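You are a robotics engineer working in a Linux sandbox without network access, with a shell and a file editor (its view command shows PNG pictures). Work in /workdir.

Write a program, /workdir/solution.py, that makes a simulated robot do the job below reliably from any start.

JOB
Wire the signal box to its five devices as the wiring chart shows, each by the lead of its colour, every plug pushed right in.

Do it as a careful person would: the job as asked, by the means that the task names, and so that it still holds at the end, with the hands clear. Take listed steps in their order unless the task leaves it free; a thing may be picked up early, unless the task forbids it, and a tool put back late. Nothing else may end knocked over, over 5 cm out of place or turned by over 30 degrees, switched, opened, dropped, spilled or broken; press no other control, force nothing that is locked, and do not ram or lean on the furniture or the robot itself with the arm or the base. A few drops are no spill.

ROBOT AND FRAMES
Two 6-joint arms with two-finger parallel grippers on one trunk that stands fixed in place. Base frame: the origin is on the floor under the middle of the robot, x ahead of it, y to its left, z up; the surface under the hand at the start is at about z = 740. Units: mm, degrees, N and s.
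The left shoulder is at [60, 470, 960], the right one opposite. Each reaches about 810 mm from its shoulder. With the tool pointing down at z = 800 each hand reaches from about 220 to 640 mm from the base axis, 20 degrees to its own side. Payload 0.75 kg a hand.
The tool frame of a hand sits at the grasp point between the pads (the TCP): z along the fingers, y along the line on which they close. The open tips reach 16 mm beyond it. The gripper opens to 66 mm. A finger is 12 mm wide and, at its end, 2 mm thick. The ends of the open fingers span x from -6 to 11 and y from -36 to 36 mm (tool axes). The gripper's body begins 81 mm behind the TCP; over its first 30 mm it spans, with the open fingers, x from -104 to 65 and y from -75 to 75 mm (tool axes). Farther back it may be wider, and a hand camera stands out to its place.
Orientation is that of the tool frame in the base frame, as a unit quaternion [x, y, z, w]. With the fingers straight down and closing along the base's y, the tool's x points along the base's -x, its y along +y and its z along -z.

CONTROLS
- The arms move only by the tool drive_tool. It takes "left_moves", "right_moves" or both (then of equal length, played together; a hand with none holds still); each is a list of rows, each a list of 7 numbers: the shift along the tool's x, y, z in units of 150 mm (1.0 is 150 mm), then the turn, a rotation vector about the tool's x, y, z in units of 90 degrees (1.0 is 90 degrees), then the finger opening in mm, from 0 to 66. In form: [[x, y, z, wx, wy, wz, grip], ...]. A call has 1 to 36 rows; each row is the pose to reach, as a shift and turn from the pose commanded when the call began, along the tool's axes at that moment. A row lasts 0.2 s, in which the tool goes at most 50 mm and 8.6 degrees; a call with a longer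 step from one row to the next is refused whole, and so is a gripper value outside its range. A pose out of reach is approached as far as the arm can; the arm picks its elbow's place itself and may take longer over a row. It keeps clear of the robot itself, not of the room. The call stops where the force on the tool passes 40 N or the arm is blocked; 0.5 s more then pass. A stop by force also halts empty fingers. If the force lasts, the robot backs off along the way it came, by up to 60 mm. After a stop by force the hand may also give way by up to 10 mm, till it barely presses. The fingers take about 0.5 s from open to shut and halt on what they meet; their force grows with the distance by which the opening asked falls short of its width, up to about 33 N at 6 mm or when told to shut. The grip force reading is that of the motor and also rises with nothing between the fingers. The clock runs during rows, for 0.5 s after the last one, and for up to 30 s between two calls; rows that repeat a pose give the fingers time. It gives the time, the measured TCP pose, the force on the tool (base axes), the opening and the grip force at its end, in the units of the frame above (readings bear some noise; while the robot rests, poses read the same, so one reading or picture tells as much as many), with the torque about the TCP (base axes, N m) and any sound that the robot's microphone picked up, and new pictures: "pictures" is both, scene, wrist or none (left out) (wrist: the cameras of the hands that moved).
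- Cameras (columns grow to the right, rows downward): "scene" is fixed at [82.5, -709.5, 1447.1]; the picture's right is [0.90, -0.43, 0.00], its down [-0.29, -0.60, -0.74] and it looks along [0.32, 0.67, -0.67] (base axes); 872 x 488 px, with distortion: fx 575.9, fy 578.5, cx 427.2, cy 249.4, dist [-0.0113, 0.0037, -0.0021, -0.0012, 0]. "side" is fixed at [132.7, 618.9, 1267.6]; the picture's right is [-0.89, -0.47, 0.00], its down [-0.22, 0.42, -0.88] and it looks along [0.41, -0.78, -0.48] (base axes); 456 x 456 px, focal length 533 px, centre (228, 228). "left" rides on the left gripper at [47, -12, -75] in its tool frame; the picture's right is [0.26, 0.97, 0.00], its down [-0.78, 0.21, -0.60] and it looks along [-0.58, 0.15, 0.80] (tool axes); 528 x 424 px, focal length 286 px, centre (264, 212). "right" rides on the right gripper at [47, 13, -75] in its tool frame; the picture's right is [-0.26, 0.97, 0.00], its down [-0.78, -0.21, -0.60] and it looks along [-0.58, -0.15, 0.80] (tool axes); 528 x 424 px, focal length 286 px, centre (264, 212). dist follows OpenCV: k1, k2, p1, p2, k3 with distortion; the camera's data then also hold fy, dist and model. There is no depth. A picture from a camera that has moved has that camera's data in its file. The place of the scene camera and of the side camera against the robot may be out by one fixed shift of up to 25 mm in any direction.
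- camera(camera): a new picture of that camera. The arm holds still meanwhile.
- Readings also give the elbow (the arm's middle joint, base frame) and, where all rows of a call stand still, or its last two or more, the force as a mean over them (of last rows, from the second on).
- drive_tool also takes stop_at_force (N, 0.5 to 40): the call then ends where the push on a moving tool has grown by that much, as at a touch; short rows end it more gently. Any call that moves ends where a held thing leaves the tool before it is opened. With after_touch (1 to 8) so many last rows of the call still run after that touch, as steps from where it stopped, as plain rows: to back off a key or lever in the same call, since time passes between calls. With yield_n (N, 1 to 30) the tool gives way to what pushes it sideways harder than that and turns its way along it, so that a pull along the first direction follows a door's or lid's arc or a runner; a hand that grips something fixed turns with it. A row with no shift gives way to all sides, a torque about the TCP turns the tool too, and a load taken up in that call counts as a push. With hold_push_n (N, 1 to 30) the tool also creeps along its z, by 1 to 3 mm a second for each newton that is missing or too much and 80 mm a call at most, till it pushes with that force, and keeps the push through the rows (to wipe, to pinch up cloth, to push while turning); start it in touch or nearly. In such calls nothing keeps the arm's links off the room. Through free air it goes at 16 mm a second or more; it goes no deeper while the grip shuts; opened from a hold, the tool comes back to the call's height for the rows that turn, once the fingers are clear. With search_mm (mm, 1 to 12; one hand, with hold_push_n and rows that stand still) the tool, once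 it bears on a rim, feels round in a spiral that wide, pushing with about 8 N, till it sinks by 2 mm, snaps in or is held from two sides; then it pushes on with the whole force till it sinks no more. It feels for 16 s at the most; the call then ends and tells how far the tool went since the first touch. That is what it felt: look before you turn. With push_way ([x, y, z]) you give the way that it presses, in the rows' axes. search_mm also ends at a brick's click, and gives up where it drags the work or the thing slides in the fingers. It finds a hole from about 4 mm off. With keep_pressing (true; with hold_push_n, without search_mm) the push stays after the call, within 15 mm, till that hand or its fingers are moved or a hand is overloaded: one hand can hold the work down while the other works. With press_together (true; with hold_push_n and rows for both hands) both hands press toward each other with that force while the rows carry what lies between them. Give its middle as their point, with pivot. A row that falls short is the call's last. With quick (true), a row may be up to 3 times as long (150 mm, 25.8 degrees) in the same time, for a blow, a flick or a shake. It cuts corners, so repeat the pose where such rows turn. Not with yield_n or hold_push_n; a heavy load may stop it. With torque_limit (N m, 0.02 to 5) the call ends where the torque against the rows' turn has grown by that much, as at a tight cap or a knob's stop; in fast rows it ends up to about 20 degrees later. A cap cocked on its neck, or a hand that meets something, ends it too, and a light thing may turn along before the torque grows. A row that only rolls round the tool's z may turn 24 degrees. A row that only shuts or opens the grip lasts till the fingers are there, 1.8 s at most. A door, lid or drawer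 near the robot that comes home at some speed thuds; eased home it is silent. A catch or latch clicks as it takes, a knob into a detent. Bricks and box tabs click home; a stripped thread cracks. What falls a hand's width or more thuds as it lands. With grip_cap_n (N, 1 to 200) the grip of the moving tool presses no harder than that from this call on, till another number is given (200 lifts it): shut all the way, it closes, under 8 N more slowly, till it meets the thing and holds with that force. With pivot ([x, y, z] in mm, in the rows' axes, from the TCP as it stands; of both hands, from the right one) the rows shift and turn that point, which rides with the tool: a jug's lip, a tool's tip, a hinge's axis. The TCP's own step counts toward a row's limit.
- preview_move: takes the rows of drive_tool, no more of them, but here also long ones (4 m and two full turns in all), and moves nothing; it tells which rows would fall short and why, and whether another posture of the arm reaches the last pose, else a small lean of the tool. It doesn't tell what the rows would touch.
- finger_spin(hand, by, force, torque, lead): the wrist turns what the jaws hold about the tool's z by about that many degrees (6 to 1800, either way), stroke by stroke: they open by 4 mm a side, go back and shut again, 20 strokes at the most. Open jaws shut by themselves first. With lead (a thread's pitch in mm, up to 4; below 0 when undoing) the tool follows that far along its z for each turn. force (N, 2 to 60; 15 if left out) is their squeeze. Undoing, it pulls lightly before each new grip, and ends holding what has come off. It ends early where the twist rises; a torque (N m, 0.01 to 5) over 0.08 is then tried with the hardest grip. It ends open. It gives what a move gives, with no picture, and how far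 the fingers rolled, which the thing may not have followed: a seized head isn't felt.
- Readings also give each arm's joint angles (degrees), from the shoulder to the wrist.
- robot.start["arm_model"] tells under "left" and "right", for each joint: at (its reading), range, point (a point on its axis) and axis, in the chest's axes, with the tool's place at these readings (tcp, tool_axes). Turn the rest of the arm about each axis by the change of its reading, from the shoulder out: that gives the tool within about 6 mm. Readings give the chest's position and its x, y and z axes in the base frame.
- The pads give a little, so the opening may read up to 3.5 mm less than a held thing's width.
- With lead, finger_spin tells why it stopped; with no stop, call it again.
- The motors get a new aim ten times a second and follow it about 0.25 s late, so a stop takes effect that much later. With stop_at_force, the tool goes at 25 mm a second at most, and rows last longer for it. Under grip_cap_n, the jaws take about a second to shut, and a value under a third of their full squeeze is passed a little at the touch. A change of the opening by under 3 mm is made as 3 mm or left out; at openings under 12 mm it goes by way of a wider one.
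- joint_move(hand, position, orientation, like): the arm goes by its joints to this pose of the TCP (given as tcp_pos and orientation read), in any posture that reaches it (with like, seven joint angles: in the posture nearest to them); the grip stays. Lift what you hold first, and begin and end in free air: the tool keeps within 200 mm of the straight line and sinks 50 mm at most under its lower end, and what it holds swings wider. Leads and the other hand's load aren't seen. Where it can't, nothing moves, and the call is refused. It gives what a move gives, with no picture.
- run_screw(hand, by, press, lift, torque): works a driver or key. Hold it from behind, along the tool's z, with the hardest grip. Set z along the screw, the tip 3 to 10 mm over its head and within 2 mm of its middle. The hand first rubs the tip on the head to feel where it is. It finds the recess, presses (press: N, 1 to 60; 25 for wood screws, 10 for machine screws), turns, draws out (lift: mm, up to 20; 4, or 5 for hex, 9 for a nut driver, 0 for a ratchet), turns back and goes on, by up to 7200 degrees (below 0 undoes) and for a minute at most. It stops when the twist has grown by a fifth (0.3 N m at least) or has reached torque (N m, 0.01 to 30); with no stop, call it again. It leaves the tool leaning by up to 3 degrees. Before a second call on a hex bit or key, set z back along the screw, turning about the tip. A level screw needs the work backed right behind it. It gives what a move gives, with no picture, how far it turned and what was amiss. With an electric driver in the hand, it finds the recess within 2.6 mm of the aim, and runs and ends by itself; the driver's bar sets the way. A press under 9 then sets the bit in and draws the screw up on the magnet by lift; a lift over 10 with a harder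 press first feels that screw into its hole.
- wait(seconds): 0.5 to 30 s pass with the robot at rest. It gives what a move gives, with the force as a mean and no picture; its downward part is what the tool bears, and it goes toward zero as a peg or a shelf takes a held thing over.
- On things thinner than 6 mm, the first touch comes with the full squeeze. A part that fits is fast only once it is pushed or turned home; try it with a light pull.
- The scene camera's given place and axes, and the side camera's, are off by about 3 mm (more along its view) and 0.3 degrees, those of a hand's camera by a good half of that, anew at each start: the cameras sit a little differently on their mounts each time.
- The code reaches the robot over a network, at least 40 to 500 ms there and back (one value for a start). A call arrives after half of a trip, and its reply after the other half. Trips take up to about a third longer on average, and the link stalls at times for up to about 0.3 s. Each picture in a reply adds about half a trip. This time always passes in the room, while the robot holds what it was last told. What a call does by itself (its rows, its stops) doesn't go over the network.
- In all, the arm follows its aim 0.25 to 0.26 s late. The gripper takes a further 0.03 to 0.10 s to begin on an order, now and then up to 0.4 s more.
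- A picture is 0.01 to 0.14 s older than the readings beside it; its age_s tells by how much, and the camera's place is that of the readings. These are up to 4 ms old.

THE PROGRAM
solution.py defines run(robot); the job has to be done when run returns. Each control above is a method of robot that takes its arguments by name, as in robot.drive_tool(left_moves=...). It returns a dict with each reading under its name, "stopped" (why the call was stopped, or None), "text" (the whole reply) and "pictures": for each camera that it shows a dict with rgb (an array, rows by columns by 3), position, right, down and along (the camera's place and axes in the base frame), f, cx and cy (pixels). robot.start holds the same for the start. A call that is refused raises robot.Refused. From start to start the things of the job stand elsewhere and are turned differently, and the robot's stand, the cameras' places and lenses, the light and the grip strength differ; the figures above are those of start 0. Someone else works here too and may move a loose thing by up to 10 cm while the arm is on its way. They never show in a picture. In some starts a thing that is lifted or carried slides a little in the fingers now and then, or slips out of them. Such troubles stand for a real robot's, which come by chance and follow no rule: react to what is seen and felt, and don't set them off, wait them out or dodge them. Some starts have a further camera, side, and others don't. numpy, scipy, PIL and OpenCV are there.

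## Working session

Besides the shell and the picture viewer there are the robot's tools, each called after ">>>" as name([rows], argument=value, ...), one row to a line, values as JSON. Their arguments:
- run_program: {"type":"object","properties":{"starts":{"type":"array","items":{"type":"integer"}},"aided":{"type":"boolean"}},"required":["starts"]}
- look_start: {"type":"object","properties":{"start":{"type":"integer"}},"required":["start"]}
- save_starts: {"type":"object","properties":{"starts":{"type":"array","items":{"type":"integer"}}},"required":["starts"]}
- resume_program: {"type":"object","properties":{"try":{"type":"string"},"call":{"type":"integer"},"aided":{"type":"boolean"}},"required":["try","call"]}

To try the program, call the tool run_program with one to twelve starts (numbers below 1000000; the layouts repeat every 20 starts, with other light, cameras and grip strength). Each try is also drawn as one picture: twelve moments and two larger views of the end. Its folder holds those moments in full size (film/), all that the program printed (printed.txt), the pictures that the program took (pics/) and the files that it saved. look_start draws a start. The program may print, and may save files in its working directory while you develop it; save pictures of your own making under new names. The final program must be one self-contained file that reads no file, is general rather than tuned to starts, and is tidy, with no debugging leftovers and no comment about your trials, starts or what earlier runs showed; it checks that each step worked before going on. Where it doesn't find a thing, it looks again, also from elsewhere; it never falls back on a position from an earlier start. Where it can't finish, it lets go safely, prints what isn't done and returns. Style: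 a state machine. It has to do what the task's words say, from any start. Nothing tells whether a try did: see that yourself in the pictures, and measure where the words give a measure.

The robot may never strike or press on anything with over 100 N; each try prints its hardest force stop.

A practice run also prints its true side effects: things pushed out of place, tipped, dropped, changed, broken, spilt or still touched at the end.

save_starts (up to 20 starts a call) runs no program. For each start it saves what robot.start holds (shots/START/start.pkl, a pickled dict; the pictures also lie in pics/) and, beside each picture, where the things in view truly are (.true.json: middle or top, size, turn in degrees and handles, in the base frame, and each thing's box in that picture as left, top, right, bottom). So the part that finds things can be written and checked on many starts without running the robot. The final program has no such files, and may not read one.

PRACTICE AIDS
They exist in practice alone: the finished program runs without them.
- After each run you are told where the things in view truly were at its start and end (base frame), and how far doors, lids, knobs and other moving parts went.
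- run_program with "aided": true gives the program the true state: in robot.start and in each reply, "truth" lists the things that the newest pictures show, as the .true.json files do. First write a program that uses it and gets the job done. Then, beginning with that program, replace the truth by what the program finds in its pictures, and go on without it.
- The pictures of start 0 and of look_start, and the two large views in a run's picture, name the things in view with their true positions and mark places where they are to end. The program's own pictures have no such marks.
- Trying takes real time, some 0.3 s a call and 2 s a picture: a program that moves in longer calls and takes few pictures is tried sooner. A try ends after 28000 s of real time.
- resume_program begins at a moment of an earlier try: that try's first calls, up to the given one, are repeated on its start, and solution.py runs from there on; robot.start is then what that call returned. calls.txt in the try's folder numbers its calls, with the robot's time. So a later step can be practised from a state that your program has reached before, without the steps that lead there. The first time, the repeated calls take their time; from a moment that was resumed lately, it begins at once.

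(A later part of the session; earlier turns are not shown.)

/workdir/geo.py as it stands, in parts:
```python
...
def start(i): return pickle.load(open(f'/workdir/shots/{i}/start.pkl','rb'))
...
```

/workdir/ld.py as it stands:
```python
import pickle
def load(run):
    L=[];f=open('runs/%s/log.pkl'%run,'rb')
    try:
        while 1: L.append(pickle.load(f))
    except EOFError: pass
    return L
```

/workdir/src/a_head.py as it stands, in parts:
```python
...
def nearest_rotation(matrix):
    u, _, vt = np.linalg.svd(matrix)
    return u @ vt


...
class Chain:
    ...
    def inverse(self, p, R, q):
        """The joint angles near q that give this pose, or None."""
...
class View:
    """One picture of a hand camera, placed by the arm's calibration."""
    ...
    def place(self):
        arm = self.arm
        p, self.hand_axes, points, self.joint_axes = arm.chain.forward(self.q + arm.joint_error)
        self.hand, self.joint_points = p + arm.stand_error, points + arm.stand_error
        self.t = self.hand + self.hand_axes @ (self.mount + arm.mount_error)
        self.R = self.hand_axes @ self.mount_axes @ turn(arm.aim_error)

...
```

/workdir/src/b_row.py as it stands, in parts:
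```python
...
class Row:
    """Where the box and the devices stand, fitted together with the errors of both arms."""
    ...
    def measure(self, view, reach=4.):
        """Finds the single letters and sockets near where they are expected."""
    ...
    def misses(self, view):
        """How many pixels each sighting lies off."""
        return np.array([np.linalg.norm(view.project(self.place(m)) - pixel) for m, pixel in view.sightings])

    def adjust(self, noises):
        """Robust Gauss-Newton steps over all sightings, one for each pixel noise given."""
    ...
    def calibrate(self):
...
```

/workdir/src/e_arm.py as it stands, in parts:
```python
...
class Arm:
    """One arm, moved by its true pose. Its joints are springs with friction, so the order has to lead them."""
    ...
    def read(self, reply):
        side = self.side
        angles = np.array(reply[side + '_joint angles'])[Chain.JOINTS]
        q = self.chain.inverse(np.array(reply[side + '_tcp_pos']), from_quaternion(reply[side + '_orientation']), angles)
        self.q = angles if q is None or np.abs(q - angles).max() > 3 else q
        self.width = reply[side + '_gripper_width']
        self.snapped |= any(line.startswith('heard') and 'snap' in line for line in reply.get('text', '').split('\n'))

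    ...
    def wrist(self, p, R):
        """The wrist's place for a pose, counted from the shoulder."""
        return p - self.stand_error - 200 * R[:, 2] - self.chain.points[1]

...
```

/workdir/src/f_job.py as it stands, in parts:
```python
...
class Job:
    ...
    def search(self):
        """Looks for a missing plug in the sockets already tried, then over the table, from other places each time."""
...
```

>>> run_program(starts=[1028,1019], aided=true)

```text
start 1028: the program ran to its end; ended at 969 s after 521 calls; force stops 0; side effects: none; picture: runs/031_start1028/film.png
truly, at the start (base frame, mm): green lead middle [273.0, 16.0, 743.0]; green plug middle [393.0, 76.0, 748.0], turned -78.0 degrees; green plug middle [407.0, 11.0, 748.0], turned -78.0 degrees; yellow lead middle [372.0, -32.0, 744.0]; yellow plug middle [475.0, 50.0, 748.0], turned -64.0 degrees; yellow plug middle [504.0, -9.0, 748.0], turned -64.0 degrees; blue lead middle [350.0, -351.0, 743.0]; blue plug middle [433.0, -245.0, 748.0], turned -55.0 degrees; blue plug middle [473.0, -298.0, 748.0], turned -52.0 degrees; orange lead middle [353.0, -162.0, 743.0]; orange plug middle [451.0, -70.0, 748.0], turned -61.0 degrees; orange plug middle [483.0, -128.0, 748.0], turned -61.0 degrees; red lead middle [275.0, -386.0, 745.0]; red plug middle [396.0, -327.0, 748.0], turned -75.0 degrees; red plug middle [408.0, -388.0, 748.0], turned -78.0 degrees; wiring chart middle [762.0, -133.0, 908.0], turned -91.0 degrees
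truly, at the end (base frame, mm): green lead middle [407.0, 4.0, 760.0]; green plug middle [533.0, 60.0, 782.0], turned -90.0 degrees; green plug middle [533.0, -40.0, 782.0], turned -90.0 degrees; yellow lead middle [424.0, 17.0, 762.0]; yellow plug middle [533.0, 150.0, 782.0], turned -90.0 degrees; yellow plug middle [533.0, -120.0, 782.0], turned -90.0 degrees; blue lead middle [413.0, -187.0, 763.0]; blue plug middle [533.0, -80.0, 782.0], turned -91.0 degrees; blue plug middle [533.0, -290.0, 782.0], turned -90.0 degrees; orange lead middle [410.0, -275.0, 761.0]; orange plug middle [533.0, -200.0, 782.0], turned -90.0 degrees; orange plug middle [533.0, -365.0, 782.0], turned -90.0 degrees; red lead middle [426.0, -300.0, 763.0]; red plug middle [533.0, -160.0, 782.0], turned -90.0 degrees; red plug middle [533.0, -440.0, 782.0], turned -90.0 degrees
END 10 522 calls

start 1019: the program ran to its end; ended at 841 s after 443 calls; force stops 0; side effects: none; picture: runs/031_start1019/film.png
truly, at the start (base frame, mm): green lead middle [271.0, -7.0, 743.0]; green plug middle [368.0, 86.0, 748.0], turned -60.0 degrees; green plug middle [401.0, 28.0, 748.0], turned -60.0 degrees; yellow lead middle [377.0, 102.0, 747.0]; yellow plug middle [505.0, 63.0, 748.0], turned -126.0 degrees; yellow plug middle [467.0, 9.0, 748.0], turned -126.0 degrees; blue lead middle [324.0, -283.0, 743.0]; blue plug middle [429.0, -200.0, 748.0], turned -66.0 degrees; blue plug middle [456.0, -260.0, 748.0], turned -69.0 degrees; orange lead middle [302.0, -131.0, 743.0]; orange plug middle [430.0, -90.0, 748.0], turned -86.0 degrees; orange plug middle [434.0, -155.0, 748.0], turned -86.0 degrees; red lead middle [285.0, -323.0, 745.0]; red plug middle [414.0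, -360.0, 748.0], turned -120.0 degrees; red plug middle [382.0, -417.0, 748.0], turned -119.0 degrees
truly, at the end (base frame, mm): green lead middle [406.0, 5.0, 760.0]; green plug middle [533.0, 60.0, 782.0], turned -90.0 degrees; green plug middle [533.0, -40.0, 782.0], turned -90.0 degrees; yellow lead middle [425.0, 10.0, 769.0]; yellow plug middle [533.0, 150.0, 782.0], turned -89.0 degrees; yellow plug middle [533.0, -120.0, 782.0], turned -90.0 degrees; blue lead middle [414.0, -184.0, 760.0]; blue plug middle [533.0, -80.0, 782.0], turned -90.0 degrees; blue plug middle [533.0, -290.0, 782.0], turned -90.0 degrees; orange lead middle [409.0, -283.0, 761.0]; orange plug middle [533.0, -200.0, 782.0], turned -90.0 degrees; orange plug middle [533.0, -365.0, 782.0], turned -90.0 degrees; red lead middle [426.0, -299.0, 765.0]; red plug middle [533.0, -160.0, 782.0], turned -90.0 degrees; red plug middle [534.0, -440.0, 782.0], turned -90.0 degrees
END 10 444 calls
```

```bash
cd /workdir; python - <<'E'
import glob,cv2,numpy as np,json
T=[]
for n in (178,286,407,479,631,734,542,565,589,655,679,763):
    f='runs/030_start1028/pics/%03d_right.png'%n
    im=cv2.imread(f)[::-1,::-1][100:400,130:400].copy();im=cv2.resize(im,None,fx=1.15,fy=1.15,interpolation=cv2.INTER_CUBIC)
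    im=np.clip(im*1.4,0,255).astype(np.uint8)
    cv2.putText(im,str(n),(4,18),0,.6,(255,255,255),2);T.append(im)
    j=json.load(open(f[:-3]+'json'));print(n,j['position'],np.round(j['along'],3),np.round(j['right'],3))
cv2.imwrite('v/z.png',np.vstack([np.hstack(T[:6]),np.hstack(T[6:])]))
E
```

```text
178 [413.5, -102.7, 851.3] [ 0.788 -0.199 -0.583] [0.339 0.93  0.141]
286 [416.3, -21.3, 858.6] [ 0.794 -0.192 -0.577] [0.33  0.933 0.143]
407 [410.4, -22.0, 857.4] [ 0.752 -0.202 -0.628] [0.366 0.92  0.141]
479 [401.7, -21.5, 854.5] [ 0.756 -0.202 -0.622] [0.364 0.92  0.144]
631 [396.9, -21.8, 849.9] [ 0.754 -0.205 -0.624] [0.364 0.922 0.137]
734 [415.0, -21.9, 852.2] [ 0.8   -0.194 -0.567] [0.328 0.934 0.143]
542 [412.0, -63.3, 856.3] [ 0.752 -0.206 -0.627] [0.368 0.919 0.139]
565 [414.6, -61.5, 863.2] [ 0.704 -0.212 -0.678] [0.391 0.912 0.12 ]
589 [405.5, -64.1, 853.4] [ 0.752 -0.21  -0.625] [0.375 0.916 0.143]
655 [402.8, -62.7, 851.5] [ 0.755 -0.208 -0.622] [0.371 0.917 0.144]
679 [407.4, -61.9, 856.2] [ 0.753 -0.208 -0.624] [0.371 0.918 0.142]
763 [413.0, -63.0, 850.2] [ 0.798 -0.2   -0.568] [0.328 0.936 0.131]
```

View /workdir/v/z.png

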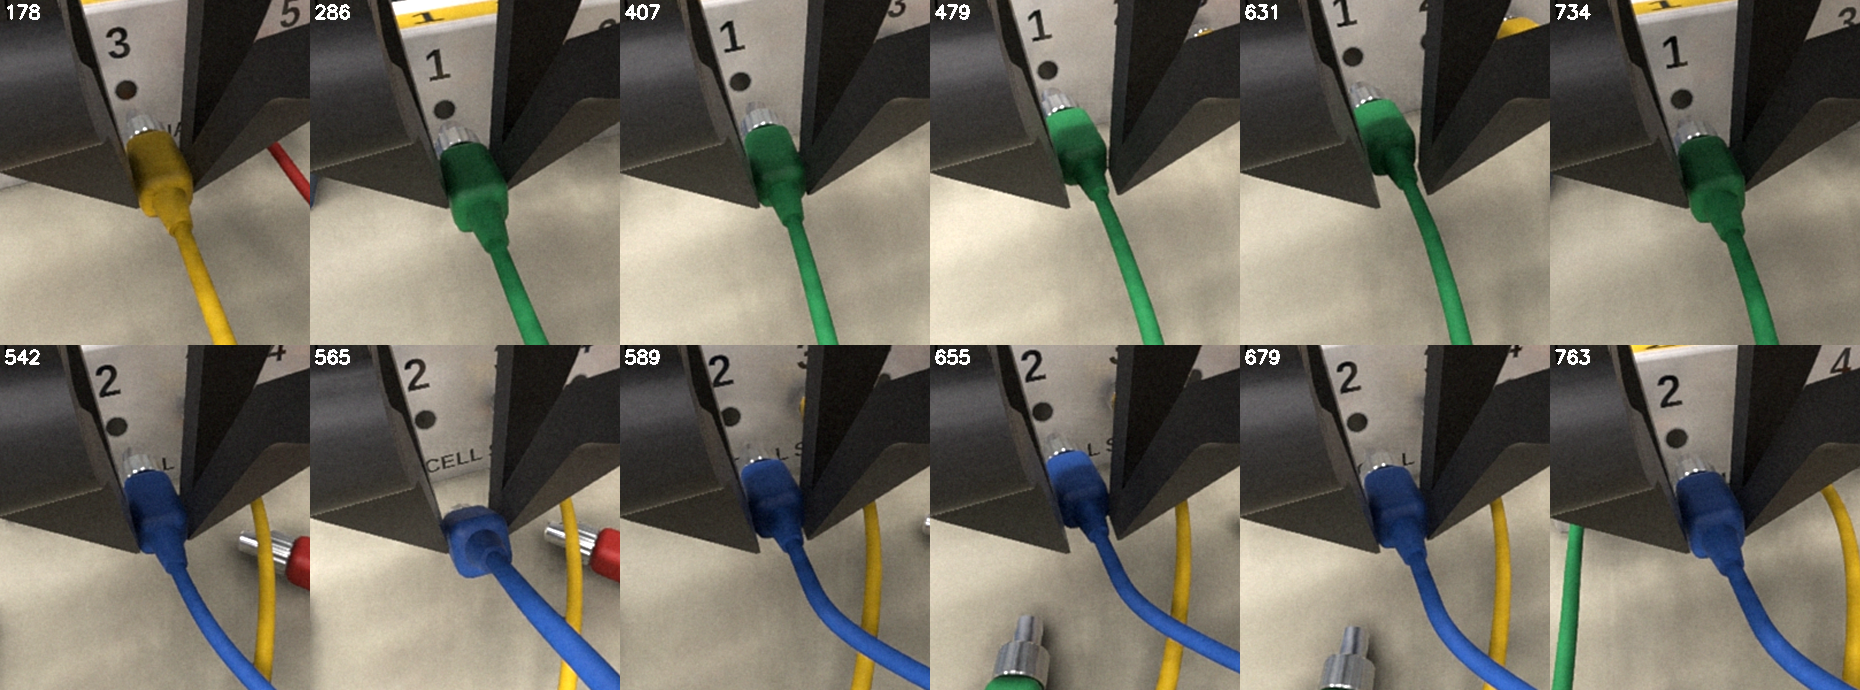

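```bash
cd /workdir; sed -n '66,251p' src/b_row.py; cat runs/030_start1028/pics/407_right.json; ls runs/030_start1028/pics/*.png | head -16 | xargs -n1 basename | tr '\n' ' '
```

```text
# ------------------------------------------------------------------ the box and the devices

UNITS = ('BOX',) + DEVICES
SOCKET_HEIGHT = 42.0
PORT_PITCH = 40.0
DEVICE_LABELS = {  # letter height, width, and whether the letters on the face are light
    'DOOR': (10.2, 45.0, True), 'CHUCK': (9.3, 44.7, True), 'AIR': (11.0, 27.1, False),
    'LAMP': (11.0, 44.0, True), 'STOP': (11.0, 40.8, False)}


class Mark:
    """A socket or a piece of lettering; its offset counts from the middle of its unit's front foot."""

    def __init__(self, unit, offset, ink, step, on_top=False, socket=None, weight=1):
        self.unit, self.offset, self.ink, self.step = unit, np.array(offset, float), np.float32(ink), step
        self.down, self.normal = (-X, Z) if on_top else (-Z, -X)
        self.socket, self.weight = socket, weight

    def scores(self, view, place, across, upward):
        """How well it matches at each shift from the place."""
        h, w = self.ink.shape
        flat = view.flatten(view.value if self.socket else view.gray, place, -Y * self.step, self.down * self.step,
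                            w + 2 * int(across / self.step), h + 2 * int(upward / self.step))
        blur = max(.6, .8 * np.linalg.norm(place - view.t) / view.f / self.step)
        ink = cv2.GaussianBlur(self.ink, (0, 0), blur, borderType=cv2.BORDER_REPLICATE)
        return likeness(flat, ink)

    def best(self, scores, view, place):
        """The best match's score and pixel."""
        i, j = np.unravel_index(scores.argmax(), scores.shape)
        rows, columns = scores.shape
        if not (0 < i < rows - 1 and 0 < j < columns - 1):
            return 0, None
        di, dj = (.5 * (a - c) / min(a - 2 * b + c, -1e-9) for a, b, c in (scores[i - 1:i + 2, j], scores[i, j - 1:j + 2]))
        shift = -Y * (j + dj - columns // 2) + self.down * (i + di - rows // 2)
        return scores[i, j], view.project(place + self.step * shift)


def make_marks(step, by_letter):
    marks = []

    def text(unit, words, offset, height, width, light=False, on_top=False):
        whole = text_width(words)
        spans = [(text_width(words[:i]), text_width(words[:i + 1])) for i, c in enumerate(words) if c != ' ']
        for span in spans if by_letter else [(0, whole)]:
            ink = lettering(words, height, width, step, span) * (1 if light else -1)
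            middle = offset - Y * (sum(span) - whole) / 2 * width / whole
            marks.append(Mark(unit, middle, ink, step, on_top, weight=min(len(words), 3)))

    def socket(unit, name, y):
        n = int(8.5 / step)
        radius = np.hypot(*np.mgrid[-n:n + 1, -n:n + 1]) * step
        hole, rim = (np.clip((r - radius) / step + .5, 0, 1) for r in (5.05, 5.9))
        ink = rim - hole if unit == 'LAMP' else -hole
        marks.append(Mark(unit, (0, y, SOCKET_HEIGHT), ink, step, socket=name))

    for name, (height, width, light) in DEVICE_LABELS.items():
        socket(name, name, 0)
        text(name, name, np.array([0, .2, 15.3]), height, width, light)
        if by_letter:
            text(name, name, np.array([12.7, .2, 70.3]), height, width, on_top=True)
    for i, port in enumerate(PORTS):
        y = PORT_PITCH * (2 - i)
        socket('BOX', port, y)
        text('BOX', port, np.array([0, y + .15, 64.4]), 13.4, 11)
        if by_letter:
            text('BOX', port, np.array([16.3, y + .15, 80.3]), 15.6, 13, on_top=True)
    text('BOX', 'CELL SIGNALS', np.array([0, .1, 14.15]), 9, 90.3)
    return marks


class Row:
    """Where the box and the devices stand, fitted together with the errors of both arms."""
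    ARM_SPREAD = np.r_[2, 1.5, 1.5, 5, 2, 5, [2] * 3, [.2] * 3, [4] * 3]

    def __init__(self, arms):
        self.arms, self.views = arms, []
        self.words, self.letters = make_marks(1., False), make_marks(.35, True)
        self.sockets = {m.socket: m for m in self.letters if m.socket}
        self.face, self.y = None, {}

    def place(self, mark):
        return np.array([self.face, self.y[mark.unit], TABLE]) + mark.offset

    def socket(self, name):
        return self.place(self.sockets[name])

    def socket_seen(self, name, view):
        """The socket's place as this view alone shows it."""
        for mark, pixel in view.sightings:
            if mark.socket == name:
                ray = view.R @ np.r_[pixel - view.centre, view.f]
                return view.t + ray * (self.face - view.t[0]) / ray[0]
        return self.socket(name)

    def search(self, view, calibrated=False):
        """Looks for the units anywhere ahead."""
        R, t, best = view.R, view.t, None
        for roll in [0] if calibrated else (-8, -4, 0, 4, 8):
            view.R, view.t = turn(X * roll) @ R, view.hand + turn(X * roll) @ (t - view.hand)
            for face in [self.face] if calibrated else view.hand[0] + np.arange(80, 281, 25):
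                foot = np.array([face, view.t[1], TABLE])
                scores = [m.scores(view, foot + m.offset, 220, 35) for m in self.words]
                votes = {unit: cv2.blur(sum(m.weight * cv2.dilate(np.clip(s - .5, 0, 1), np.ones((5, 5)))
                                            for m, s in zip(self.words, scores) if m.unit == unit), (5, 5))
                         for unit in UNITS}
                total = cv2.dilate(np.array([v.max(1) for v in votes.values()]), np.ones((1, 7))).sum(0)
                if best is None or total.max() > best[0]:
                    best = total.max(), total.argmax(), foot, scores, votes, view.R, view.t
        _, level, foot, scores, votes, view.R, view.t = best
        rows, columns = np.indices(scores[0].shape)
        for unit, vote in votes.items():
            i, j = np.unravel_index(np.where(np.abs(rows - level) < 7, vote, 0).argmax(), vote.shape)
            if vote[i, j] < (2 if unit == 'BOX' else .9):
                continue
            near = np.hypot(rows - i, columns - j) < 7
            for mark, score in zip(self.words, scores):
                if mark.unit == unit:
                    match, pixel = mark.best(np.where(near, score, score - 1), view, foot + mark.offset)
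                    if match > .65:
                        view.sightings.append((mark, pixel))
            self.y.setdefault(unit, foot[1] - (j - vote.shape[1] // 2))
            self.face = self.face or foot[0]
        view.place()
        if view not in self.views:
            self.views.append(view)

    def measure(self, view, reach=4.):
        """Finds the single letters and sockets near where they are expected."""
        view.sightings = []
        for mark in self.letters:
            if mark.unit not in self.y:
                continue
            place = self.place(mark)
            distance = np.linalg.norm(view.t - place)
            if view.sees(place) and distance < 400 and (view.t - place) @ mark.normal > .35 * distance:
                match, pixel = mark.best(mark.scores(view, place, reach, reach), view, place)
                if match > .72:
                    view.sightings.append((mark, pixel))
        if view not in self.views:
            self.views.append(view)

    def misses(self, view):
        """How many pixels each sighting lies off."""
        return np.array([np.linalg.norm(view.project(self.place(m)) - pixel) for m, pixel in view.sightings])

    def adjust(self, noises):
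        """Robust Gauss-Newton steps over all sightings, one for each pixel noise given."""
        size = len(self.ARM_SPREAD)
        for noise in noises:
            prior = np.r_[np.tile(self.ARM_SPREAD ** -2., 2), np.full(1 + len(UNITS), 1e-4)]
            A, b = np.diag(prior), -prior * np.r_[self.arms[0].errors, self.arms[1].errors, np.zeros(1 + len(UNITS))]
            for view in (v for v in self.views if v.sightings):
                P = np.array([self.place(m) for m, _ in view.sightings])
                d, n, first = (P - view.t) @ view.R, len(P), size * self.arms.index(view.arm)
                moves = np.zeros((n, len(b), 3))
                moves[:, first:first + size] = np.concatenate([
                    -np.radians(np.cross(view.joint_axes, P[:, None] - view.joint_points)) @ view.R,
                    np.tile(-view.hand_axes.T @ view.R, (n, 1, 1)),
                    np.radians(np.cross(d[:, None], np.eye(3))),
                    np.tile(-view.R, (n, 1, 1))], axis=1)
                moves[:, 2 * size] = X @ view.R
                moves[range(n), [2 * size + 1 + UNITS.index(m.unit) for m, _ in view.sightings]] = Y @ view.R
                depth = d[:, None, 2:]
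                J = view.f * (moves[..., :2] - moves[..., 2:] * d[:, None, :2] / depth) / depth
                error = np.array([pixel for _, pixel in view.sightings]) - view.project(P)
                weight = 1 / (noise ** 2 + (error ** 2).sum(1) / 4)
                A += np.einsum('n,nik,njk->ij', weight, J, J, optimize=True)
                b += np.einsum('n,nik,nk->i', weight, J, error)
            step = np.linalg.solve(A, b)
            for i, arm in enumerate(self.arms):
                arm.errors += step[i * size:(i + 1) * size]
            self.face += step[2 * size]
            for unit in self.y:
                self.y[unit] += step[2 * size + 1 + UNITS.index(unit)]
            for view in self.views:
                view.place()

    def calibrate(self):
        self.adjust((30, 15, 8, 4, 2, 1.5, 1.5))
        for reach in (4., 2.5):
            for view in self.views:
                self.measure(view, reach)
            self.adjust((2, 1, .5, .5))


{"position": [410.4, -22.0, 857.4], "right": [0.3656, 0.92, 0.1411], "down": [0.5487, -0.3355, 0.7658], "along": [0.7518, -0.2025, -0.6275], "f": 285.6, "cx": 264.0, "cy": 212.0, "age_s": 0.106}000_left.png 000_right.png 000_scene.png 000_side.png 001_left.png 002_left.png 004_left.png 007_right.png 008_right.png 010_right.png 011_right.png 013_right.png 015_right.png 016_right.png 031_right.png 032_right.png 
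```

```bash
cd /workdir; cat > recal.py <<'E'
"""replays the calibration of an unaided try from its pictures: recal.py RUN STARTRUN"""
import sys,glob,json,os,cv2,numpy as np,types
from ld import load
np.set_printoptions(precision=1,suppress=True,linewidth=220,sign=' ')
S=types.ModuleType('S');exec(''.join(open(f).read() for f in sorted(glob.glob('src/*.py'))),S.__dict__)
run=sys.argv[1];start=load(sys.argv[2])[0][2]
class Rb: pass
rb=Rb();rb.start=start
arms={s:S.Arm(rb,s) for s in('left','right')};row=S.Row(list(arms.values()))
mount={}
for s,a in arms.items():
    v=S.View(a,start['pictures'][s]);mount[s]=v.mount,v.mount_axes
F=[f for f in sorted(glob.glob('runs/%s/pics/*.png'%run),key=lambda f:int(os.path.basename(f).split('_')[0])) if not os.path.basename(f).startswith('000')]
def view(f):
    s=f.split('_')[-1][:-4];j=json.load(open(f[:-3]+'json'));j['rgb']=cv2.imread(f)[...,::-1];a=arms[s]
    Rc=S.nearest_rotation(np.array([j[k] for k in('right','down','along')]).T);R=Rc@mount[s][1].T;p=np.array(j['position'])-R@mount[s][0]
    w=a.wrist(p,R);wa,h=np.degrees([np.arctan2(w[1],w[0]),np.arctan2(-R[0,1],R[1,1])])*a.chain.axes[0,2]
    a.q=a.chain.inverse(p,R,np.array([wa,30,90,0,50,wa-h]));v=S.View(a,j);v.n=int(os.path.basename(f).split('_')[0]);return v
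for f in F[:7]: row.search(view(f))
row.calibrate()
V=[view(f) for f in F[7:int(sys.argv[3]) if len(sys.argv)>3 else None]]
def held(v): return v.dark[200:300,100:400].mean()>.55
for k,v in enumerate(V):
    row.measure(v);row.adjust((1,.5));m=row.misses(v)
    print(v.n,v.arm.side[0],'n%2d'%len(m),'med %.1f'%(np.median(m) if len(m) else 0),'face %.1f'%row.face,v.arm.errors,'q',np.int32(v.q)) if k%6==0 or len(m)<3 or np.median(m)>1 else 0
E
python recal.py 030_start1028 031_start1028 110 | cut -c1-190
```

```text
13 r n30 med 0.1 face 539.5 [ 0.8  0.1  0.6 -1.4  0.1 -4.4  0.7  0.5 -0.3 -0.  -0.2 -0.1 -0.7 -0.7  4.5] q [ 52   9  92 -14  60  48]
32 r n 2 med 0.9 face 539.5 [ 0.7  0.1  0.6 -1.4  0.1 -4.4  0.6  2.  -0.9  0.  -0.2 -0.2 -0.9 -1.6  4.1] q [ 39  39  83 -10  46  51]
50 r n18 med 0.2 face 539.7 [ 0.6  0.2  0.5 -1.4  0.1 -4.4  0.3  2.3 -2.   0.1 -0.2 -0.2 -1.  -1.4  3.2] q [ 17  12 121  16  26 -27]
65 r n 1 med 0.2 face 539.7 [ 0.6  0.2  0.5 -1.4  0.2 -4.5  0.4  2.1 -2.   0.1 -0.2 -0.2 -1.  -1.4  3.3] q [ 26  27 109 -19  26  48]
98 r n 2 med 0.2 face 539.9 [ 0.6  0.1  0.5 -1.4  0.1 -4.5  0.3  2.2 -1.6  0.1 -0.2 -0.2 -1.1 -1.4  3.2] q [ 16  23 115 -14  21  35]
145 r n18 med 0.3 face 539.9 [ 0.6  0.2  0.4 -1.4  0.1 -4.5  0.4  2.3 -1.9  0.1 -0.2 -0.2 -1.  -1.5  3.6] q [ 37  24  95 -16  44  54]
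193 r n17 med 0.3 face 540.0 [ 0.5  0.2  0.4 -1.4  0.2 -4.5  0.6  2.3 -1.9  0.1 -0.2 -0.2 -1.1 -1.4  3.4] q [ 44  33  80 -15  52  58]
209 l n 1 med 0.7 face 544.0 [-0.4 -0.1 -0.3  1.3  0.2  0.5 -1.6  1.6  1.4 -0.   0.1  0.  -2.9  0.4 -2.6] q [ 42  38  87 -21  40  55]
224 l n 0 med 0.0 face 544.0 [-0.4 -0.1 -0.3  1.3  0.2  0.5 -1.6  1.5  1.4 -0.   0.1  0.  -2.9  0.4 -2.6] q [ 42  30  86 -17  49  50]
242 r n15 med 0.1 face 544.1 [ 0.5  0.2  0.4 -1.4  0.2 -4.5  0.6  2.2 -1.9  0.1 -0.2 -0.2  2.9 -0.3  3.3] q [ 63  36  73 -18  61  78]
244 r n 0 med 0.0 face 544.1 [ 0.5  0.2  0.4 -1.4  0.2 -4.5  0.6  2.2 -1.9  0.1 -0.2 -0.2  2.9 -0.3  3.3] q [ 20  19 113 -24  45  98]
256 r n 2 med 0.3 face 544.1 [ 0.5  0.2  0.4 -1.4  0.2 -4.5  0.6  2.2 -2.   0.1 -0.2 -0.2  2.9 -0.3  3.2] q [   2   15  122    1   21    7]
257 r n 1 med 0.2 face 544.1 [ 0.5  0.2  0.4 -1.4  0.2 -4.5  0.6  2.2 -2.   0.1 -0.2 -0.2  2.9 -0.3  3.3] q [   4   22  120    0   17   11]
271 r n 0 med 0.0 face 544.1 [ 0.5  0.2  0.4 -1.4  0.2 -4.5  0.6  2.2 -2.   0.1 -0.2 -0.2  2.9 -0.3  3.3] q [   3   10  118    0   29   10]
285 r n 0 med 0.0 face 544.1 [ 0.5  0.2  0.4 -1.4  0.2 -4.5  0.6  2.2 -2.   0.1 -0.2 -0.2  2.9 -0.3  3.2] q [ 50  46  63 -16  57  63]
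286 r n 2 med 1.1 face 544.1 [ 0.5  0.2  0.4 -1.4  0.2 -4.5  0.6  2.3 -2.   0.1 -0.2 -0.2  2.9 -0.3  3.2] q [ 50  53  56 -16  57  63]
302 r n 2 med 0.3 face 544.1 [ 0.5  0.2  0.4 -1.4  0.2 -4.5  0.6  2.3 -2.   0.1 -0.2 -0.2  2.9 -0.3  3.2] q [ 54  47  54 -11  67  60]
303 r n10 med 1.3 face 544.1 [ 0.5  0.2  0.4 -1.4  0.2 -4.5  0.6  2.2 -1.9  0.1 -0.2 -0.2  2.9 -0.3  3.4] q [ 57  45  64 -10  56  51]
314 r n 0 med 0.0 face 544.0 [ 0.5  0.2  0.4 -1.4  0.2 -4.5  0.7  2.2 -1.9  0.1 -0.2 -0.2  2.9 -0.3  3.4] q [ 54  45  56   1  64  49]
316 r n 0 med 0.0 face 544.1 [ 0.5  0.2  0.3 -1.4  0.2 -4.5  0.7  2.2 -1.8  0.1 -0.2 -0.2  2.9 -0.3  3.5] q [  36    9  109    1   58   43]
352 l n 0 med 0.0 face 544.1 [-0.4 -0.1 -0.4  1.2  0.3  0.5 -1.6  1.8  1.   0.   0.  -0.  -2.9  0.2 -3.3] q [ 61  36  81 -21  69 114]
363 l n 2 med 0.4 face 544.0 [-0.4 -0.1 -0.4  1.2  0.4  0.5 -1.7  1.8  0.8  0.   0.  -0.  -2.8  0.2 -3.6] q [ 49  44  69 -18  54  57]
365 l n 1 med 0.6 face 544.1 [-0.4 -0.1 -0.4  1.2  0.4  0.4 -1.7  1.9  0.8  0.   0.  -0.  -2.9  0.2 -3.4] q [ 49  50  64 -19  53  57]
406 r n 1 med 0.7 face 544.3 [ 0.5  0.2  0.4 -1.4  0.2 -4.5  0.7  2.1 -1.8  0.1 -0.2 -0.2  3.2 -0.2  3.6] q [ 49  46  63 -12  58  62]
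407 r n 2 med 1.0 face 544.3 [ 0.5  0.2  0.4 -1.4  0.2 -4.5  0.7  2.2 -1.8  0.1 -0.2 -0.2  3.2 -0.2  3.5] q [ 49  52  57 -12  58  63]
417 r n 0 med 0.0 face 544.3 [ 0.5  0.2  0.4 -1.4  0.2 -4.5  0.7  2.2 -1.8  0.1 -0.2 -0.2  3.2 -0.2  3.5] q [ 53  43  60   0  61  41]
418 r n 1 med 0.3 face 544.3 [ 0.5  0.2  0.4 -1.4  0.2 -4.5  0.7  2.2 -1.8  0.1 -0.2 -0.2  3.2 -0.2  3.5] q [ 56  54  45 -14  73  79]
429 r n 0 med 0.0 face 544.3 [ 0.5  0.2  0.4 -1.4  0.2 -4.5  0.7  2.2 -1.8  0.1 -0.2 -0.2  3.2 -0.2  3.5] q [54 55 37 -3 83 80]
431 r n 0 med 0.0 face 544.2 [ 0.5  0.2  0.4 -1.4  0.2 -4.5  0.7  2.1 -1.8  0.1 -0.2 -0.2  3.2 -0.2  3.5] q [  36   11  106    1   59   42]
447 r n 4 med 0.4 face 544.2 [ 0.5  0.2  0.4 -1.4  0.2 -4.5  0.7  2.1 -1.8  0.1 -0.2 -0.2  3.2 -0.2  3.5] q [ 24  -3 133  13  48 -18]
448 r n 2 med 0.5 face 544.2 [ 0.5  0.2  0.4 -1.4  0.2 -4.5  0.7  2.1 -1.8  0.1 -0.2 -0.2  3.2 -0.2  3.5] q [ 55  57  44 -14  73  79]
465 r n 0 med 0.0 face 544.2 [ 0.5  0.2  0.4 -1.4  0.2 -4.5  0.7  2.1 -1.8  0.1 -0.2 -0.2  3.2 -0.2  3.5] q [ 55  52  43 -11  83  93]
466 r n 0 med 0.0 face 544.2 [ 0.5  0.2  0.4 -1.4  0.2 -4.5  0.7  2.1 -1.8  0.1 -0.2 -0.2  3.2 -0.2  3.5] q [ 58  53  47 -15  80  98]
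478 r n 2 med 0.5 face 544.2 [ 0.5  0.2  0.4 -1.4  0.2 -4.5  0.7  2.1 -1.8  0.1 -0.2 -0.2  3.2 -0.2  3.5] q [ 50  46  64 -13  57  64]
479 r n 2 med 0.7 face 544.2 [ 0.5  0.2  0.4 -1.4  0.2 -4.5  0.7  2.1 -1.8  0.1 -0.2 -0.2  3.2 -0.2  3.4] q [ 50  51  60 -13  56  64]
489 r n 1 med 0.1 face 544.2 [ 0.6  0.2  0.4 -1.4  0.2 -4.5  0.7  2.1 -1.8  0.1 -0.2 -0.2  3.2 -0.2  3.4] q [ 53  41  63   0  59  42]
541 r n 1 med 0.4 face 544.2 [ 0.5  0.2  0.4 -1.4  0.2 -4.5  0.8  2.1 -1.8  0.1 -0.2 -0.2  3.2 -0.2  3.4] q [ 46  41  74 -13  52  61]
542 r n 1 med 0.4 face 544.2 [ 0.5  0.2  0.4 -1.4  0.2 -4.5  0.7  2.1 -1.8  0.1 -0.2 -0.2  3.2 -0.2  3.4] q [ 46  46  70 -13  51  61]
564 r n 1 med 0.2 face 544.2 [ 0.5  0.2  0.4 -1.4  0.2 -4.5  0.8  2.1 -1.8  0.1 -0.2 -0.2  3.2 -0.2  3.4] q [47 46 63 -8 59 59]
565 r n 1 med 0.9 face 544.2 [ 0.5  0.2  0.4 -1.4  0.2 -4.5  0.8  2.1 -1.8  0.1 -0.2 -0.2  3.2 -0.2  3.4] q [45 47 66 -8 55 59]
575 r n 0 med 0.0 face 544.2 [ 0.5  0.2  0.4 -1.4  0.2 -4.5  0.8  2.1 -1.8  0.1 -0.2 -0.2  3.2 -0.2  3.4] q [ 81  64  30 -36 112 121]
588 r n 1 med 0.4 face 544.2 [ 0.5  0.2  0.4 -1.4  0.2 -4.5  0.7  2.1 -1.8  0.1 -0.2 -0.2  3.2 -0.2  3.4] q [ 47  40  76 -13  51  62]
589 r n 2 med 0.6 face 544.2 [ 0.5  0.2  0.4 -1.4  0.2 -4.5  0.8  2.1 -1.8  0.1 -0.2 -0.2  3.2 -0.2  3.4] q [ 47  45  72 -13  49  63]
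599 r n 0 med 0.0 face 544.2 [ 0.5  0.2  0.4 -1.4  0.2 -4.5  0.8  2.1 -1.8  0.1 -0.2 -0.2  3.2 -0.2  3.4] q [53 33 77 -8 68 93]
600 r n 1 med 0.7 face 544.2 [ 0.5  0.2  0.4 -1.4  0.2 -4.5  0.8  2.2 -1.8  0.1 -0.2 -0.2  3.2 -0.2  3.4] q [ 56  54  46 -13  71  74]
618 r n 1 med 0.1 face 544.2 [ 0.5  0.2  0.4 -1.4  0.2 -4.5  0.8  2.2 -1.8  0.1 -0.2 -0.2  3.2 -0.2  3.4] q [59 46 54 -5 70 66]
619 r n 1 med 0.5 face 544.2 [ 0.5  0.2  0.4 -1.4  0.2 -4.5  0.8  2.2 -1.8  0.1 -0.2 -0.2  3.2 -0.2  3.3] q [ 58  56  42 -14  75  80]
630 r n 2 med 0.5 face 544.2 [ 0.5  0.2  0.4 -1.4  0.2 -4.5  0.8  2.2 -1.8  0.1 -0.2 -0.2  3.2 -0.2  3.3] q [ 50  46  66 -13  56  64]
631 r n 2 med 0.7 face 544.2 [ 0.5  0.2  0.4 -1.4  0.2 -4.5  0.8  2.2 -1.8  0.1 -0.2 -0.2  3.2 -0.2  3.3] q [ 50  51  61 -13  55  65]
642 r n 1 med 0.6 face 544.2 [ 0.5  0.2  0.4 -1.4  0.2 -4.5  0.8  2.2 -1.8  0.1 -0.2 -0.2  3.2 -0.2  3.3] q [54 40 65 -6 68 74]
654 r n 1 med 0.2 face 544.2 [ 0.5  0.2  0.4 -1.4  0.2 -4.5  0.8  2.2 -1.8  0.1 -0.2 -0.2  3.2 -0.2  3.3] q [ 47  40  77 -13  50  62]
655 r n 1 med 0.8 face 544.2 [ 0.5  0.2  0.4 -1.4  0.2 -4.5  0.8  2.2 -1.8  0.1 -0.2 -0.2  3.2 -0.2  3.3] q [ 47  45  72 -14  49  63]
665 r n 1 med 0.2 face 544.2 [ 0.5  0.2  0.4 -1.4  0.2 -4.5  0.8  2.2 -1.8  0.1 -0.2 -0.2  3.2 -0.2  3.3] q [ 51  36  73   3  54  30]
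666 r n 0 med 0.0 face 544.2 [ 0.5  0.2  0.4 -1.4  0.2 -4.5  0.8  2.2 -1.8  0.1 -0.2 -0.2  3.2 -0.2  3.3] q [54 40 73 -4 49 32]
678 r n 1 med 0.2 face 544.2 [ 0.5  0.2  0.4 -1.4  0.2 -4.5  0.8  2.2 -1.8  0.1 -0.2 -0.2  3.2 -0.2  3.3] q [ 47  40  75 -13  52  62]
705 r n 0 med 0.0 face 544.2 [ 0.5  0.2  0.4 -1.4  0.2 -4.5  0.8  2.2 -1.8  0.1 -0.2 -0.2  3.2 -0.2  3.3] q [ 47  26  93 -22  61 109]
706 r n 1 med 0.6 face 544.2 [ 0.5  0.2  0.4 -1.4  0.2 -4.5  0.8  2.2 -1.8  0.1 -0.2 -0.2  3.2 -0.2  3.3] q [ 55  46  63 -20  67  93]
717 r n 0 med 0.0 face 544.2 [ 0.5  0.2  0.4 -1.4  0.2 -4.5  0.8  2.2 -1.8  0.1 -0.2 -0.2  3.2 -0.2  3.3] q [ 52  42  63 -20  71  94]
718 r n 0 med 0.0 face 544.2 [ 0.5  0.2  0.4 -1.4  0.2 -4.5  0.8  2.2 -1.8  0.1 -0.2 -0.2  3.2 -0.2  3.3] q [ 49  46  56 -16  64  62]
720 l n 1 med 0.1 face 544.2 [-0.4 -0.1 -0.4  1.2  0.3  0.4 -1.9  1.8  0.8  0.1  0.  -0.  -3.2  0.2 -3.5] q [56 30 70 -5 75 56]
722 r n 0 med 0.0 face 544.2 [ 0.5  0.2  0.4 -1.4  0.2 -4.5  0.8  2.2 -1.8  0.1 -0.2 -0.2  3.2 -0.2  3.3] q [ 57  48  59 -19  72 100]
733 r n 0 med 0.0 face 544.2 [ 0.5  0.2  0.4 -1.4  0.2 -4.5  0.8  2.2 -1.8  0.1 -0.2 -0.2  3.2 -0.2  3.3] q [ 50  46  64 -17  56  64]
734 r n 2 med 0.3 face 544.2 [ 0.5  0.2  0.4 -1.4  0.2 -4.5  0.8  2.2 -1.8  0.1 -0.2 -0.2  3.2 -0.2  3.3] q [ 50  53  57 -17  56  64]
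748 r n 0 med 0.0 face 544.2 [ 0.5  0.2  0.4 -1.4  0.2 -4.5  0.8  2.2 -1.8  0.1 -0.2 -0.2  3.2 -0.2  3.3] q [ 50  46  56 -16  64  61]
```

```bash
cd /workdir; python - <<'E'
import sys
sys.argv=['x','030_start1028','031_start1028','8']
src=open('recal.py').read().split('V=[')[0];exec(src)
print('face',row.face,{k:round(v,1) for k,v in row.y.items()})
for v in row.views: print(v.n,v.arm.side[0],len(v.sightings),np.median(row.misses(v)) if v.sightings else None,sorted({m.unit for m,_ in v.sightings}))
for a in arms.values(): print(a.errors)
for f in F[7:75]:
    v=view(f)
    row.measure(v);n=len(v.sightings);keep=v.sightings
    row.measure(v,14.);off=[]
    for m,px in v.sightings:
        ray=v.R@np.r_[px-v.centre,v.f];P=row.place(m);q=v.t+ray*((P-v.t)@m.normal)/(ray@m.normal)
        if m.normal[0]: off.append((q-P)[1:])
    v.sightings=keep;row.adjust((1,.5))
    print(v.n,v.arm.side[0],n,len(off),np.median(off,axis=0) if off else '','face %.1f'%row.face,np.int32(v.q),end=' | ' if v.n%2 else '\n')
E
```

```text
face 539.7901234056492 {'DOOR': np.float64(149.4), 'CHUCK': np.float64(59.4), 'LAMP': np.float64(-365.4), 'STOP': np.float64(-440.2), 'AIR': np.float64(-290.5), 'BOX': np.float64(-120.5)}
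1 l 9 0.13147283543091312 ['DOOR']
2 l 20 0.13690009632965244 ['BOX', 'CHUCK', 'DOOR']
4 l 20 0.05026720241757873 ['CHUCK', 'DOOR']
7 r 18 0.19089850083023352 ['LAMP', 'STOP']
8 r 23 0.14343478755385866 ['AIR', 'BOX', 'LAMP', 'STOP']
10 r 33 0.11843789252342368 ['AIR', 'BOX', 'LAMP']
11 r 10 0.09898401467053664 ['BOX']
[ 0.1 -0.5  0.6  1.4  0.   0.9 -0.7  0.1  0.6  0.1 -0.  -0.   0.9  0.7 -0.2]
[ 0.7  0.1  0.4 -1.4  0.3 -4.4  0.8  0.5 -1.1  0.  -0.2 -0.1 -0.9 -0.7  3.5]
13 r 30 22 [-0.2 -0.3] face 539.5 [ 52   9  92 -14  60  48] | 15 r 32 22 [-0.3 -0.6] face 539.0 [ 55  13  87 -19  68  70] | 16 r 13 12 [-0.2 -0.2] face 539.6 [ 25   4 132  -4  29  19]
31 r 7 6 [ 0.  -0.3] face 539.6 [38 34 87 -9 48 50] | 32 r 2 2 [-0.6 -0. ] face 539.4 [ 39  39  83 -10  46  51]
48 r 27 24 [ 0.1 -0.2] face 539.8 [38 32 79 -9 56 48]
50 r 18 15 [-0.2  0.4] face 539.7 [ 17  12 121  16  26 -27]
64 r 5 5 [ 0.1 -0.2] face 539.7 [ 25  20 112 -16  29  45]
65 r 1 1 [ 0.1 -0.1] face 539.7 [ 26  27 109 -19  26  48] | 82 r 18 13 [ 0.  -0.1] face 539.8 [ 27  17 108 -14  37  43]
84 r 18 16 [-0.1 -0.3] face 539.9 [41 27 98 -6 34 22]
97 r 3 2 [-2.3  0.1] face 539.9 [ 15  17 118 -11  24  30] | 98 r 2 2 [ 0.1  0.1] face 539.9 [ 16  23 115 -14  21  35]
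113 r 12 7 [ 0.  -0.1] face 539.9 [ 16  12 114  -9  32  30] | 115 r 17 17 [ 0.3  0.1] face 539.7 [ 49  30  92 -10  38  34] | 116 r 19 19 [ 0.4  0. ] face 539.8 [ 43  28  94   7  35 -11]
129 r 13 13 [ 0.1  0.2] face 539.8 [ 37  27 100 -19  37  57] | 130 r 4 4 [ 0.1  0. ] face 539.8 [ 37  33  96 -20  35  58]
145 r 18 16 [ 0.2  0.2] face 539.9 [ 37  24  95 -16  44  54] | 146 r 13 14 [-0.2 -0.2] face 540.0 [ 63  42  71 -18  56  69]
163 r 14 15 [-0.3 -0.1] face 540.0 [ 73  29  89 -35  50  86] | 164 r 25 19 [ 0.  -0.1] face 540.1 [49 45 65 -8 50 34]
176 r 5 4 [ 0.  -0.2] face 540.1 [ 44  36  84 -17  45  61]
178 r 3 3 [-0.  -0.4] face 540.1 [ 44  41  80 -17  44  61]
193 r 17 14 [-0.2  0.3] face 540.0 [ 44  33  80 -15  52  58] | 195 l 11 11 [-1.5  1.5] face 541.9 [ 58  49  58 -22  69  86] | 208 l 6 5 [-0.6  0.4] face 544.0 [ 42  32  91 -20  42  54]
209 l 1 1 [ 0.2  0.4] face 544.0 [ 42  38  87 -21  40  55] | 224 l 12 8 [ 0.   0.4] face 544.2 [ 42  30  86 -17  49  50]
226 r 19 19 [-0.2 -0. ] face 544.2 [ 65  35  82 -20  54  82]
242 r 23 18 [ 0.1  0.2] face 544.2 [ 63  36  73 -18  61  78]
244 r 5 4 [ 0.2 -0.2] face 544.2 [ 20  19 113 -24  45  98]
256 r 3 2 [-0.   0.3] face 544.2 [   2   15  122    1   21    7]
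257 r 1 1 [-0.  -0.1] face 544.2 [   4   22  120    0   17   11] | 271 r 10 6 [-0.   0.5] face 544.3 [   3   10  118    0   29   10] | 272 r 19 19 [-0.1 -0.1] face 544.3 [ 64  38  77 -20  55  79]
285 r 7 6 [-0.1 -0. ] face 544.3 [ 50  46  63 -16  57  63] | 286 r 7 7 [ 0.1 -0.7] face 544.3 [ 50  53  56 -16  57  63]
302 r 12 9 [-0.1  0.3] face 544.3 [ 54  47  54 -11  67  60]
303 r 9 9 [ 0.2  1.4] face 544.2 [ 57  45  64 -10  56  51] | 314 r 19 11 [-0.4 -0.4] face 544.2 [ 54  45  56   1  64  49]
315 r 13 12 [-0.2 -0. ] face 544.2 [  33   15  115    2   29   11] | 316 r 14 5 [ 0.2  0. ] face 544.2 [  36    9  109    1   58   43]
329 r 12 8 [-0.   0.2] face 544.2 [ 20   9 117  17  55 -30] | 331 l 9 10 [ 0.1 -0.1] face 544.2 [ 61  34  86 -23  55  84] | 351 l 3 4 [-5.9 -0.4] face 544.1 [ 66  29  86 -21  67 105] | 352 l 0 0  face 544.1 [ 61  36  81 -21  69 114]
363 l 2 0  face 544.1 [ 49  44  69 -18  54  57] | 365 l 1 1 [-0.3 -0.1] face 544.1 [ 49  50  64 -19  53  57] | 379 l 14 9 [-0.2  0.3] face 544.3 [ 49  43  62 -17  62  54] | 381 r 12 12 [ 0.4 -0. ] face 544.3 [  32   17  115    4   29    6] | 393 r 10 6 [-0.3  0.2] face 544.2 [  29   13  112   11   39    5] | 394 r 11 6 [ 0.2  0.1] face 544.2 [ 52  46  63 -10  56  51]
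406 r 5 4 [-0.   0.3] face 544.2 [ 49  46  63 -12  58  62]
407 r 2 2 [-0.4 -0.3] face 544.2 [ 49  52  57 -12  58  63] | 417 r 16 8 [-0.1 -0.4] face 544.2 [ 53  43  60   0  61  41] | 418 r 13 12 [ 0.1 -0.2] face 544.2 [ 56  54  45 -14  73  79]
429 r 20 15 [ 0.2 -0.3] face 544.2 [54 55 37 -3 83 80] | 430 r 12 11 [-0.   0.1] face 544.2 [  32   17  112    4   30    5]
431 r 14 5 [-0. -0.] face 544.2 [  36   11  106    1   59   42] | 447 r 10 7 [-0.1  0.4] face 544.2 [ 24  -3 133  13  48 -18] | 448 r 15 15 [ 0.  -0.2] face 544.2 [ 55  57  44 -14  73  79]
465 r 22 17 [-0.1  0.2] face 544.1 [ 55  52  43 -11  83  93] | 466 r 17 16 [-0.1 -0.7] face 544.1 [ 58  53  47 -15  80  98]
478 r 5 5 [-0.2 -0. ] face 544.1 [ 50  46  64 -13  57  64]
479 r 2 2 [-0.3 -0.1] face 544.1 [ 50  51  60 -13  56  64] | 489 r 14 7 [ 0.  0.] face 544.1 [ 53  41  63   0  59  42] | 490 r 12 11 [-0.1 -0. ] face 544.1 [ 31  18 111   8  30  -1]
```

```bash
cd /workdir; cat > sagd.py <<'E'
import glob,pickle,sys,re,numpy as np
from ld import load
np.set_printoptions(precision=1,suppress=True,linewidth=200,sign=' ')
for d in sorted(sum((glob.glob('runs/%s*/trace.pkl'%r) for r in sys.argv[1:]),[])):
    T=pickle.load(open(d,'rb'));L=load(d[5:-10])
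    sh=[i for i,(n,k,r) in enumerate(L) if 'short by' in r.get('text','')];st=[i for i,(n,k,r) in enumerate(L) if r.get('stopped')]
    S=open(d[:-9]+'states.txt').read()
    hx=[float(x) for x in re.findall(r'aim .*held \[ *(\S+)',S)]
    m=max(np.abs(t['sag'][:3]-[0,-.5,0]).max() for t in T)
    if m>2.2 or sh or st: print(d[5:-10],'sagmax %.1f'%m,'short',sh[:12],'stop',st,'heldx %.0f..%.0f'%(min(hx),max(hx)))
E
python sagd.py 023 025 026 027 028 031
```

```text
023_start79 sagmax 1.5 short [] stop [280, 297, 524] heldx -12..-9
026_start201 sagmax 1.2 short [235, 236] stop [339, 340] heldx -13..-9
026_start202 sagmax 1.5 short [] stop [226, 237, 247, 325] heldx -12..-7
026_start205 sagmax 0.7 short [] stop [349] heldx -14..-7
026_start217 sagmax 1.8 short [] stop [387, 522] heldx -14..-3
026_start222 sagmax 2.1 short [] stop [183, 286, 296] heldx -12..-4
027_start223 sagmax 1.4 short [] stop [272, 317] heldx -14..-8
```

```bash
cd /workdir; grep -l joint_move *.py old/*.py runs/*/solution.py 2>/dev/null | head; python - <<'E'
import glob,os,pickle,numpy as np
from ld import load
np.set_printoptions(precision=1,suppress=True,linewidth=200,sign=' ')
for run in ('023_start79','026_start202','026_start222','027_start223','026_start217'):
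    L=load(run);T=pickle.load(open('runs/%s/trace.pkl'%run,'rb'))
    for i,(n,k,r) in enumerate(L):
        if r.get('stopped'):
            print(run,i,r['stopped'][:60],'|',[l[:130] for l in r['text'].split('\n') if 'back' in l or 'way' in l][:2])
            print('   ',' '.join('%d%s%s'%(t['n'],'P'*(t['press'] is not None),t['e']) for t in [t for t in T if t['n']>i][:4]))
L=load('031_start1028');I=[i for i,(n,k,r) in enumerate(L) if r.get('pictures') and i]
P=sorted(int(os.path.basename(f)[:3]) for f in glob.glob('runs/031_start1028/pics/*.png'))[4:]
print(list(zip(I,P))[::8])
E
```

```text
probe7.py
runs/021_start41/solution.py
023_start79 280 stopped in row 3 (right hand): the force on the tool passed  | []
    283[-1.4  1.6  7.6] 284[-0.3 -0.9  1.4] 285[-0.  -1.1  0.9] 286[ 2.4  0.5  1.3]
023_start79 297 stopped in row 2 (right hand): the force on the tool passed  | []
    298[-2.6 -2.2 -3.1] 299[ 0.6  1.8 -2.7] 300[-0.1  1.1  2.2] 301[ 0.1 -0.6 -0.4]
023_start79 524 stopped in row 3 (right hand): the force on the tool passed  | []
    527[-1.7  1.2 -2.7] 528[ 1.1  0.3  1.2] 529[ 2.7 -0.8  0.7] 530[-0.6  2.5 -2.9]
026_start202 226 stopped in row 3 (right hand): the force on the tool passed  | []
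    230[-0.2  0.1  5.5] 231[-0.2 -1.   3.6] 232[-1.6 -2.5 -2.8] 233[-0.5 -0.8 -0.2]
026_start202 237 stopped in row 1 (right hand): the force on the tool passed  | []
    241[ 5.6  2.1 -4.2] 242[ 0.3 -0.3 -0.8] 243[-1.2  1.1 -2.2] 244[ 0.8 -0.   0.1]
026_start202 247 stopped in row 3 (right hand): the force on the tool passed  | []
    251[-1.   0.4  4.5] 252[ 2.3 -0.3  2.3] 253[-2.1 -0.7 -2.5] 254[ 0.7  0.5  3.3]
026_start202 325 stopped in row 4 (right hand): the force on the tool passed  | []
    329[-4.7  4.7 -7.9] 330[-1.5  1.  -4.8] 331[-2.1 -0.1 -4.6] 332[-1.1  3.  -0.5]
026_start222 183 stopped in row 3 (right hand): the force on the tool passed  | []
    184[ -1.8   3.2 -11.4] 185[ 0.6  2.  -7.7] 186[-1.4 -3.1 -4.7] 187[ 0.2 -0.6 -3.6]
026_start222 286 stopped in row 3 (right hand): the force on the tool passed  | []
    290[ 3.8 -1.6 -4.1] 291[ 0.8 -1.3 -1.4] 292[-0.6 -0.8 -3.2] 293[-0.9 -0.  -1.1]
026_start222 296 stopped in row 3 (right hand): the force on the tool passed  | []
    300[ 0.9 -0.3  4.9] 301[-1.8 -0.2  2.5] 302[-0.7  0.1 -2.2] 303[ 0.5  0.5  3.6]
027_start223 272 stopped in row 6 (left hand): the held thing left the tool;  | []
    276[ 4.5  0.7  0.9] 277[ 1.   0.3  0.7] 278[-1.8  2.2  4.6] 279[-3.1 -0.2 -2.7]
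027_start223 317 stopped in row 6 (left hand): the held thing left the tool;  | []
    321[-1.9 -0.6 -2.6] 322[-0.6 -0.1 -1.3] 323[-0.1  1.3 -1.2] 324[ 2.7 -3.   4.7]
026_start217 387 stopped in row 9 (right hand): the arm was blocked; the comm | []
    389[-2.5 -0.8  0. ] 390[ 0.3 -1.1  9.5] 391[-12.6   9.3   6.7] 392[-7.7 10.4  4.4]
026_start217 522 stopped in row 2 (right hand): the force on the tool passed  | []
    525[  3.3 -13.    2.1] 526[ 2.1 -7.  -0.7] 527[ 1.3 -2.5 -1.1] 528[-2.  -1.5 -0.6]
[(1, 1), (10, 15), (69, 90), (124, 154), (177, 212), (230, 270), (285, 329), (335, 382), (376, 425), (428, 479), (480, 533), (512, 567)]
```

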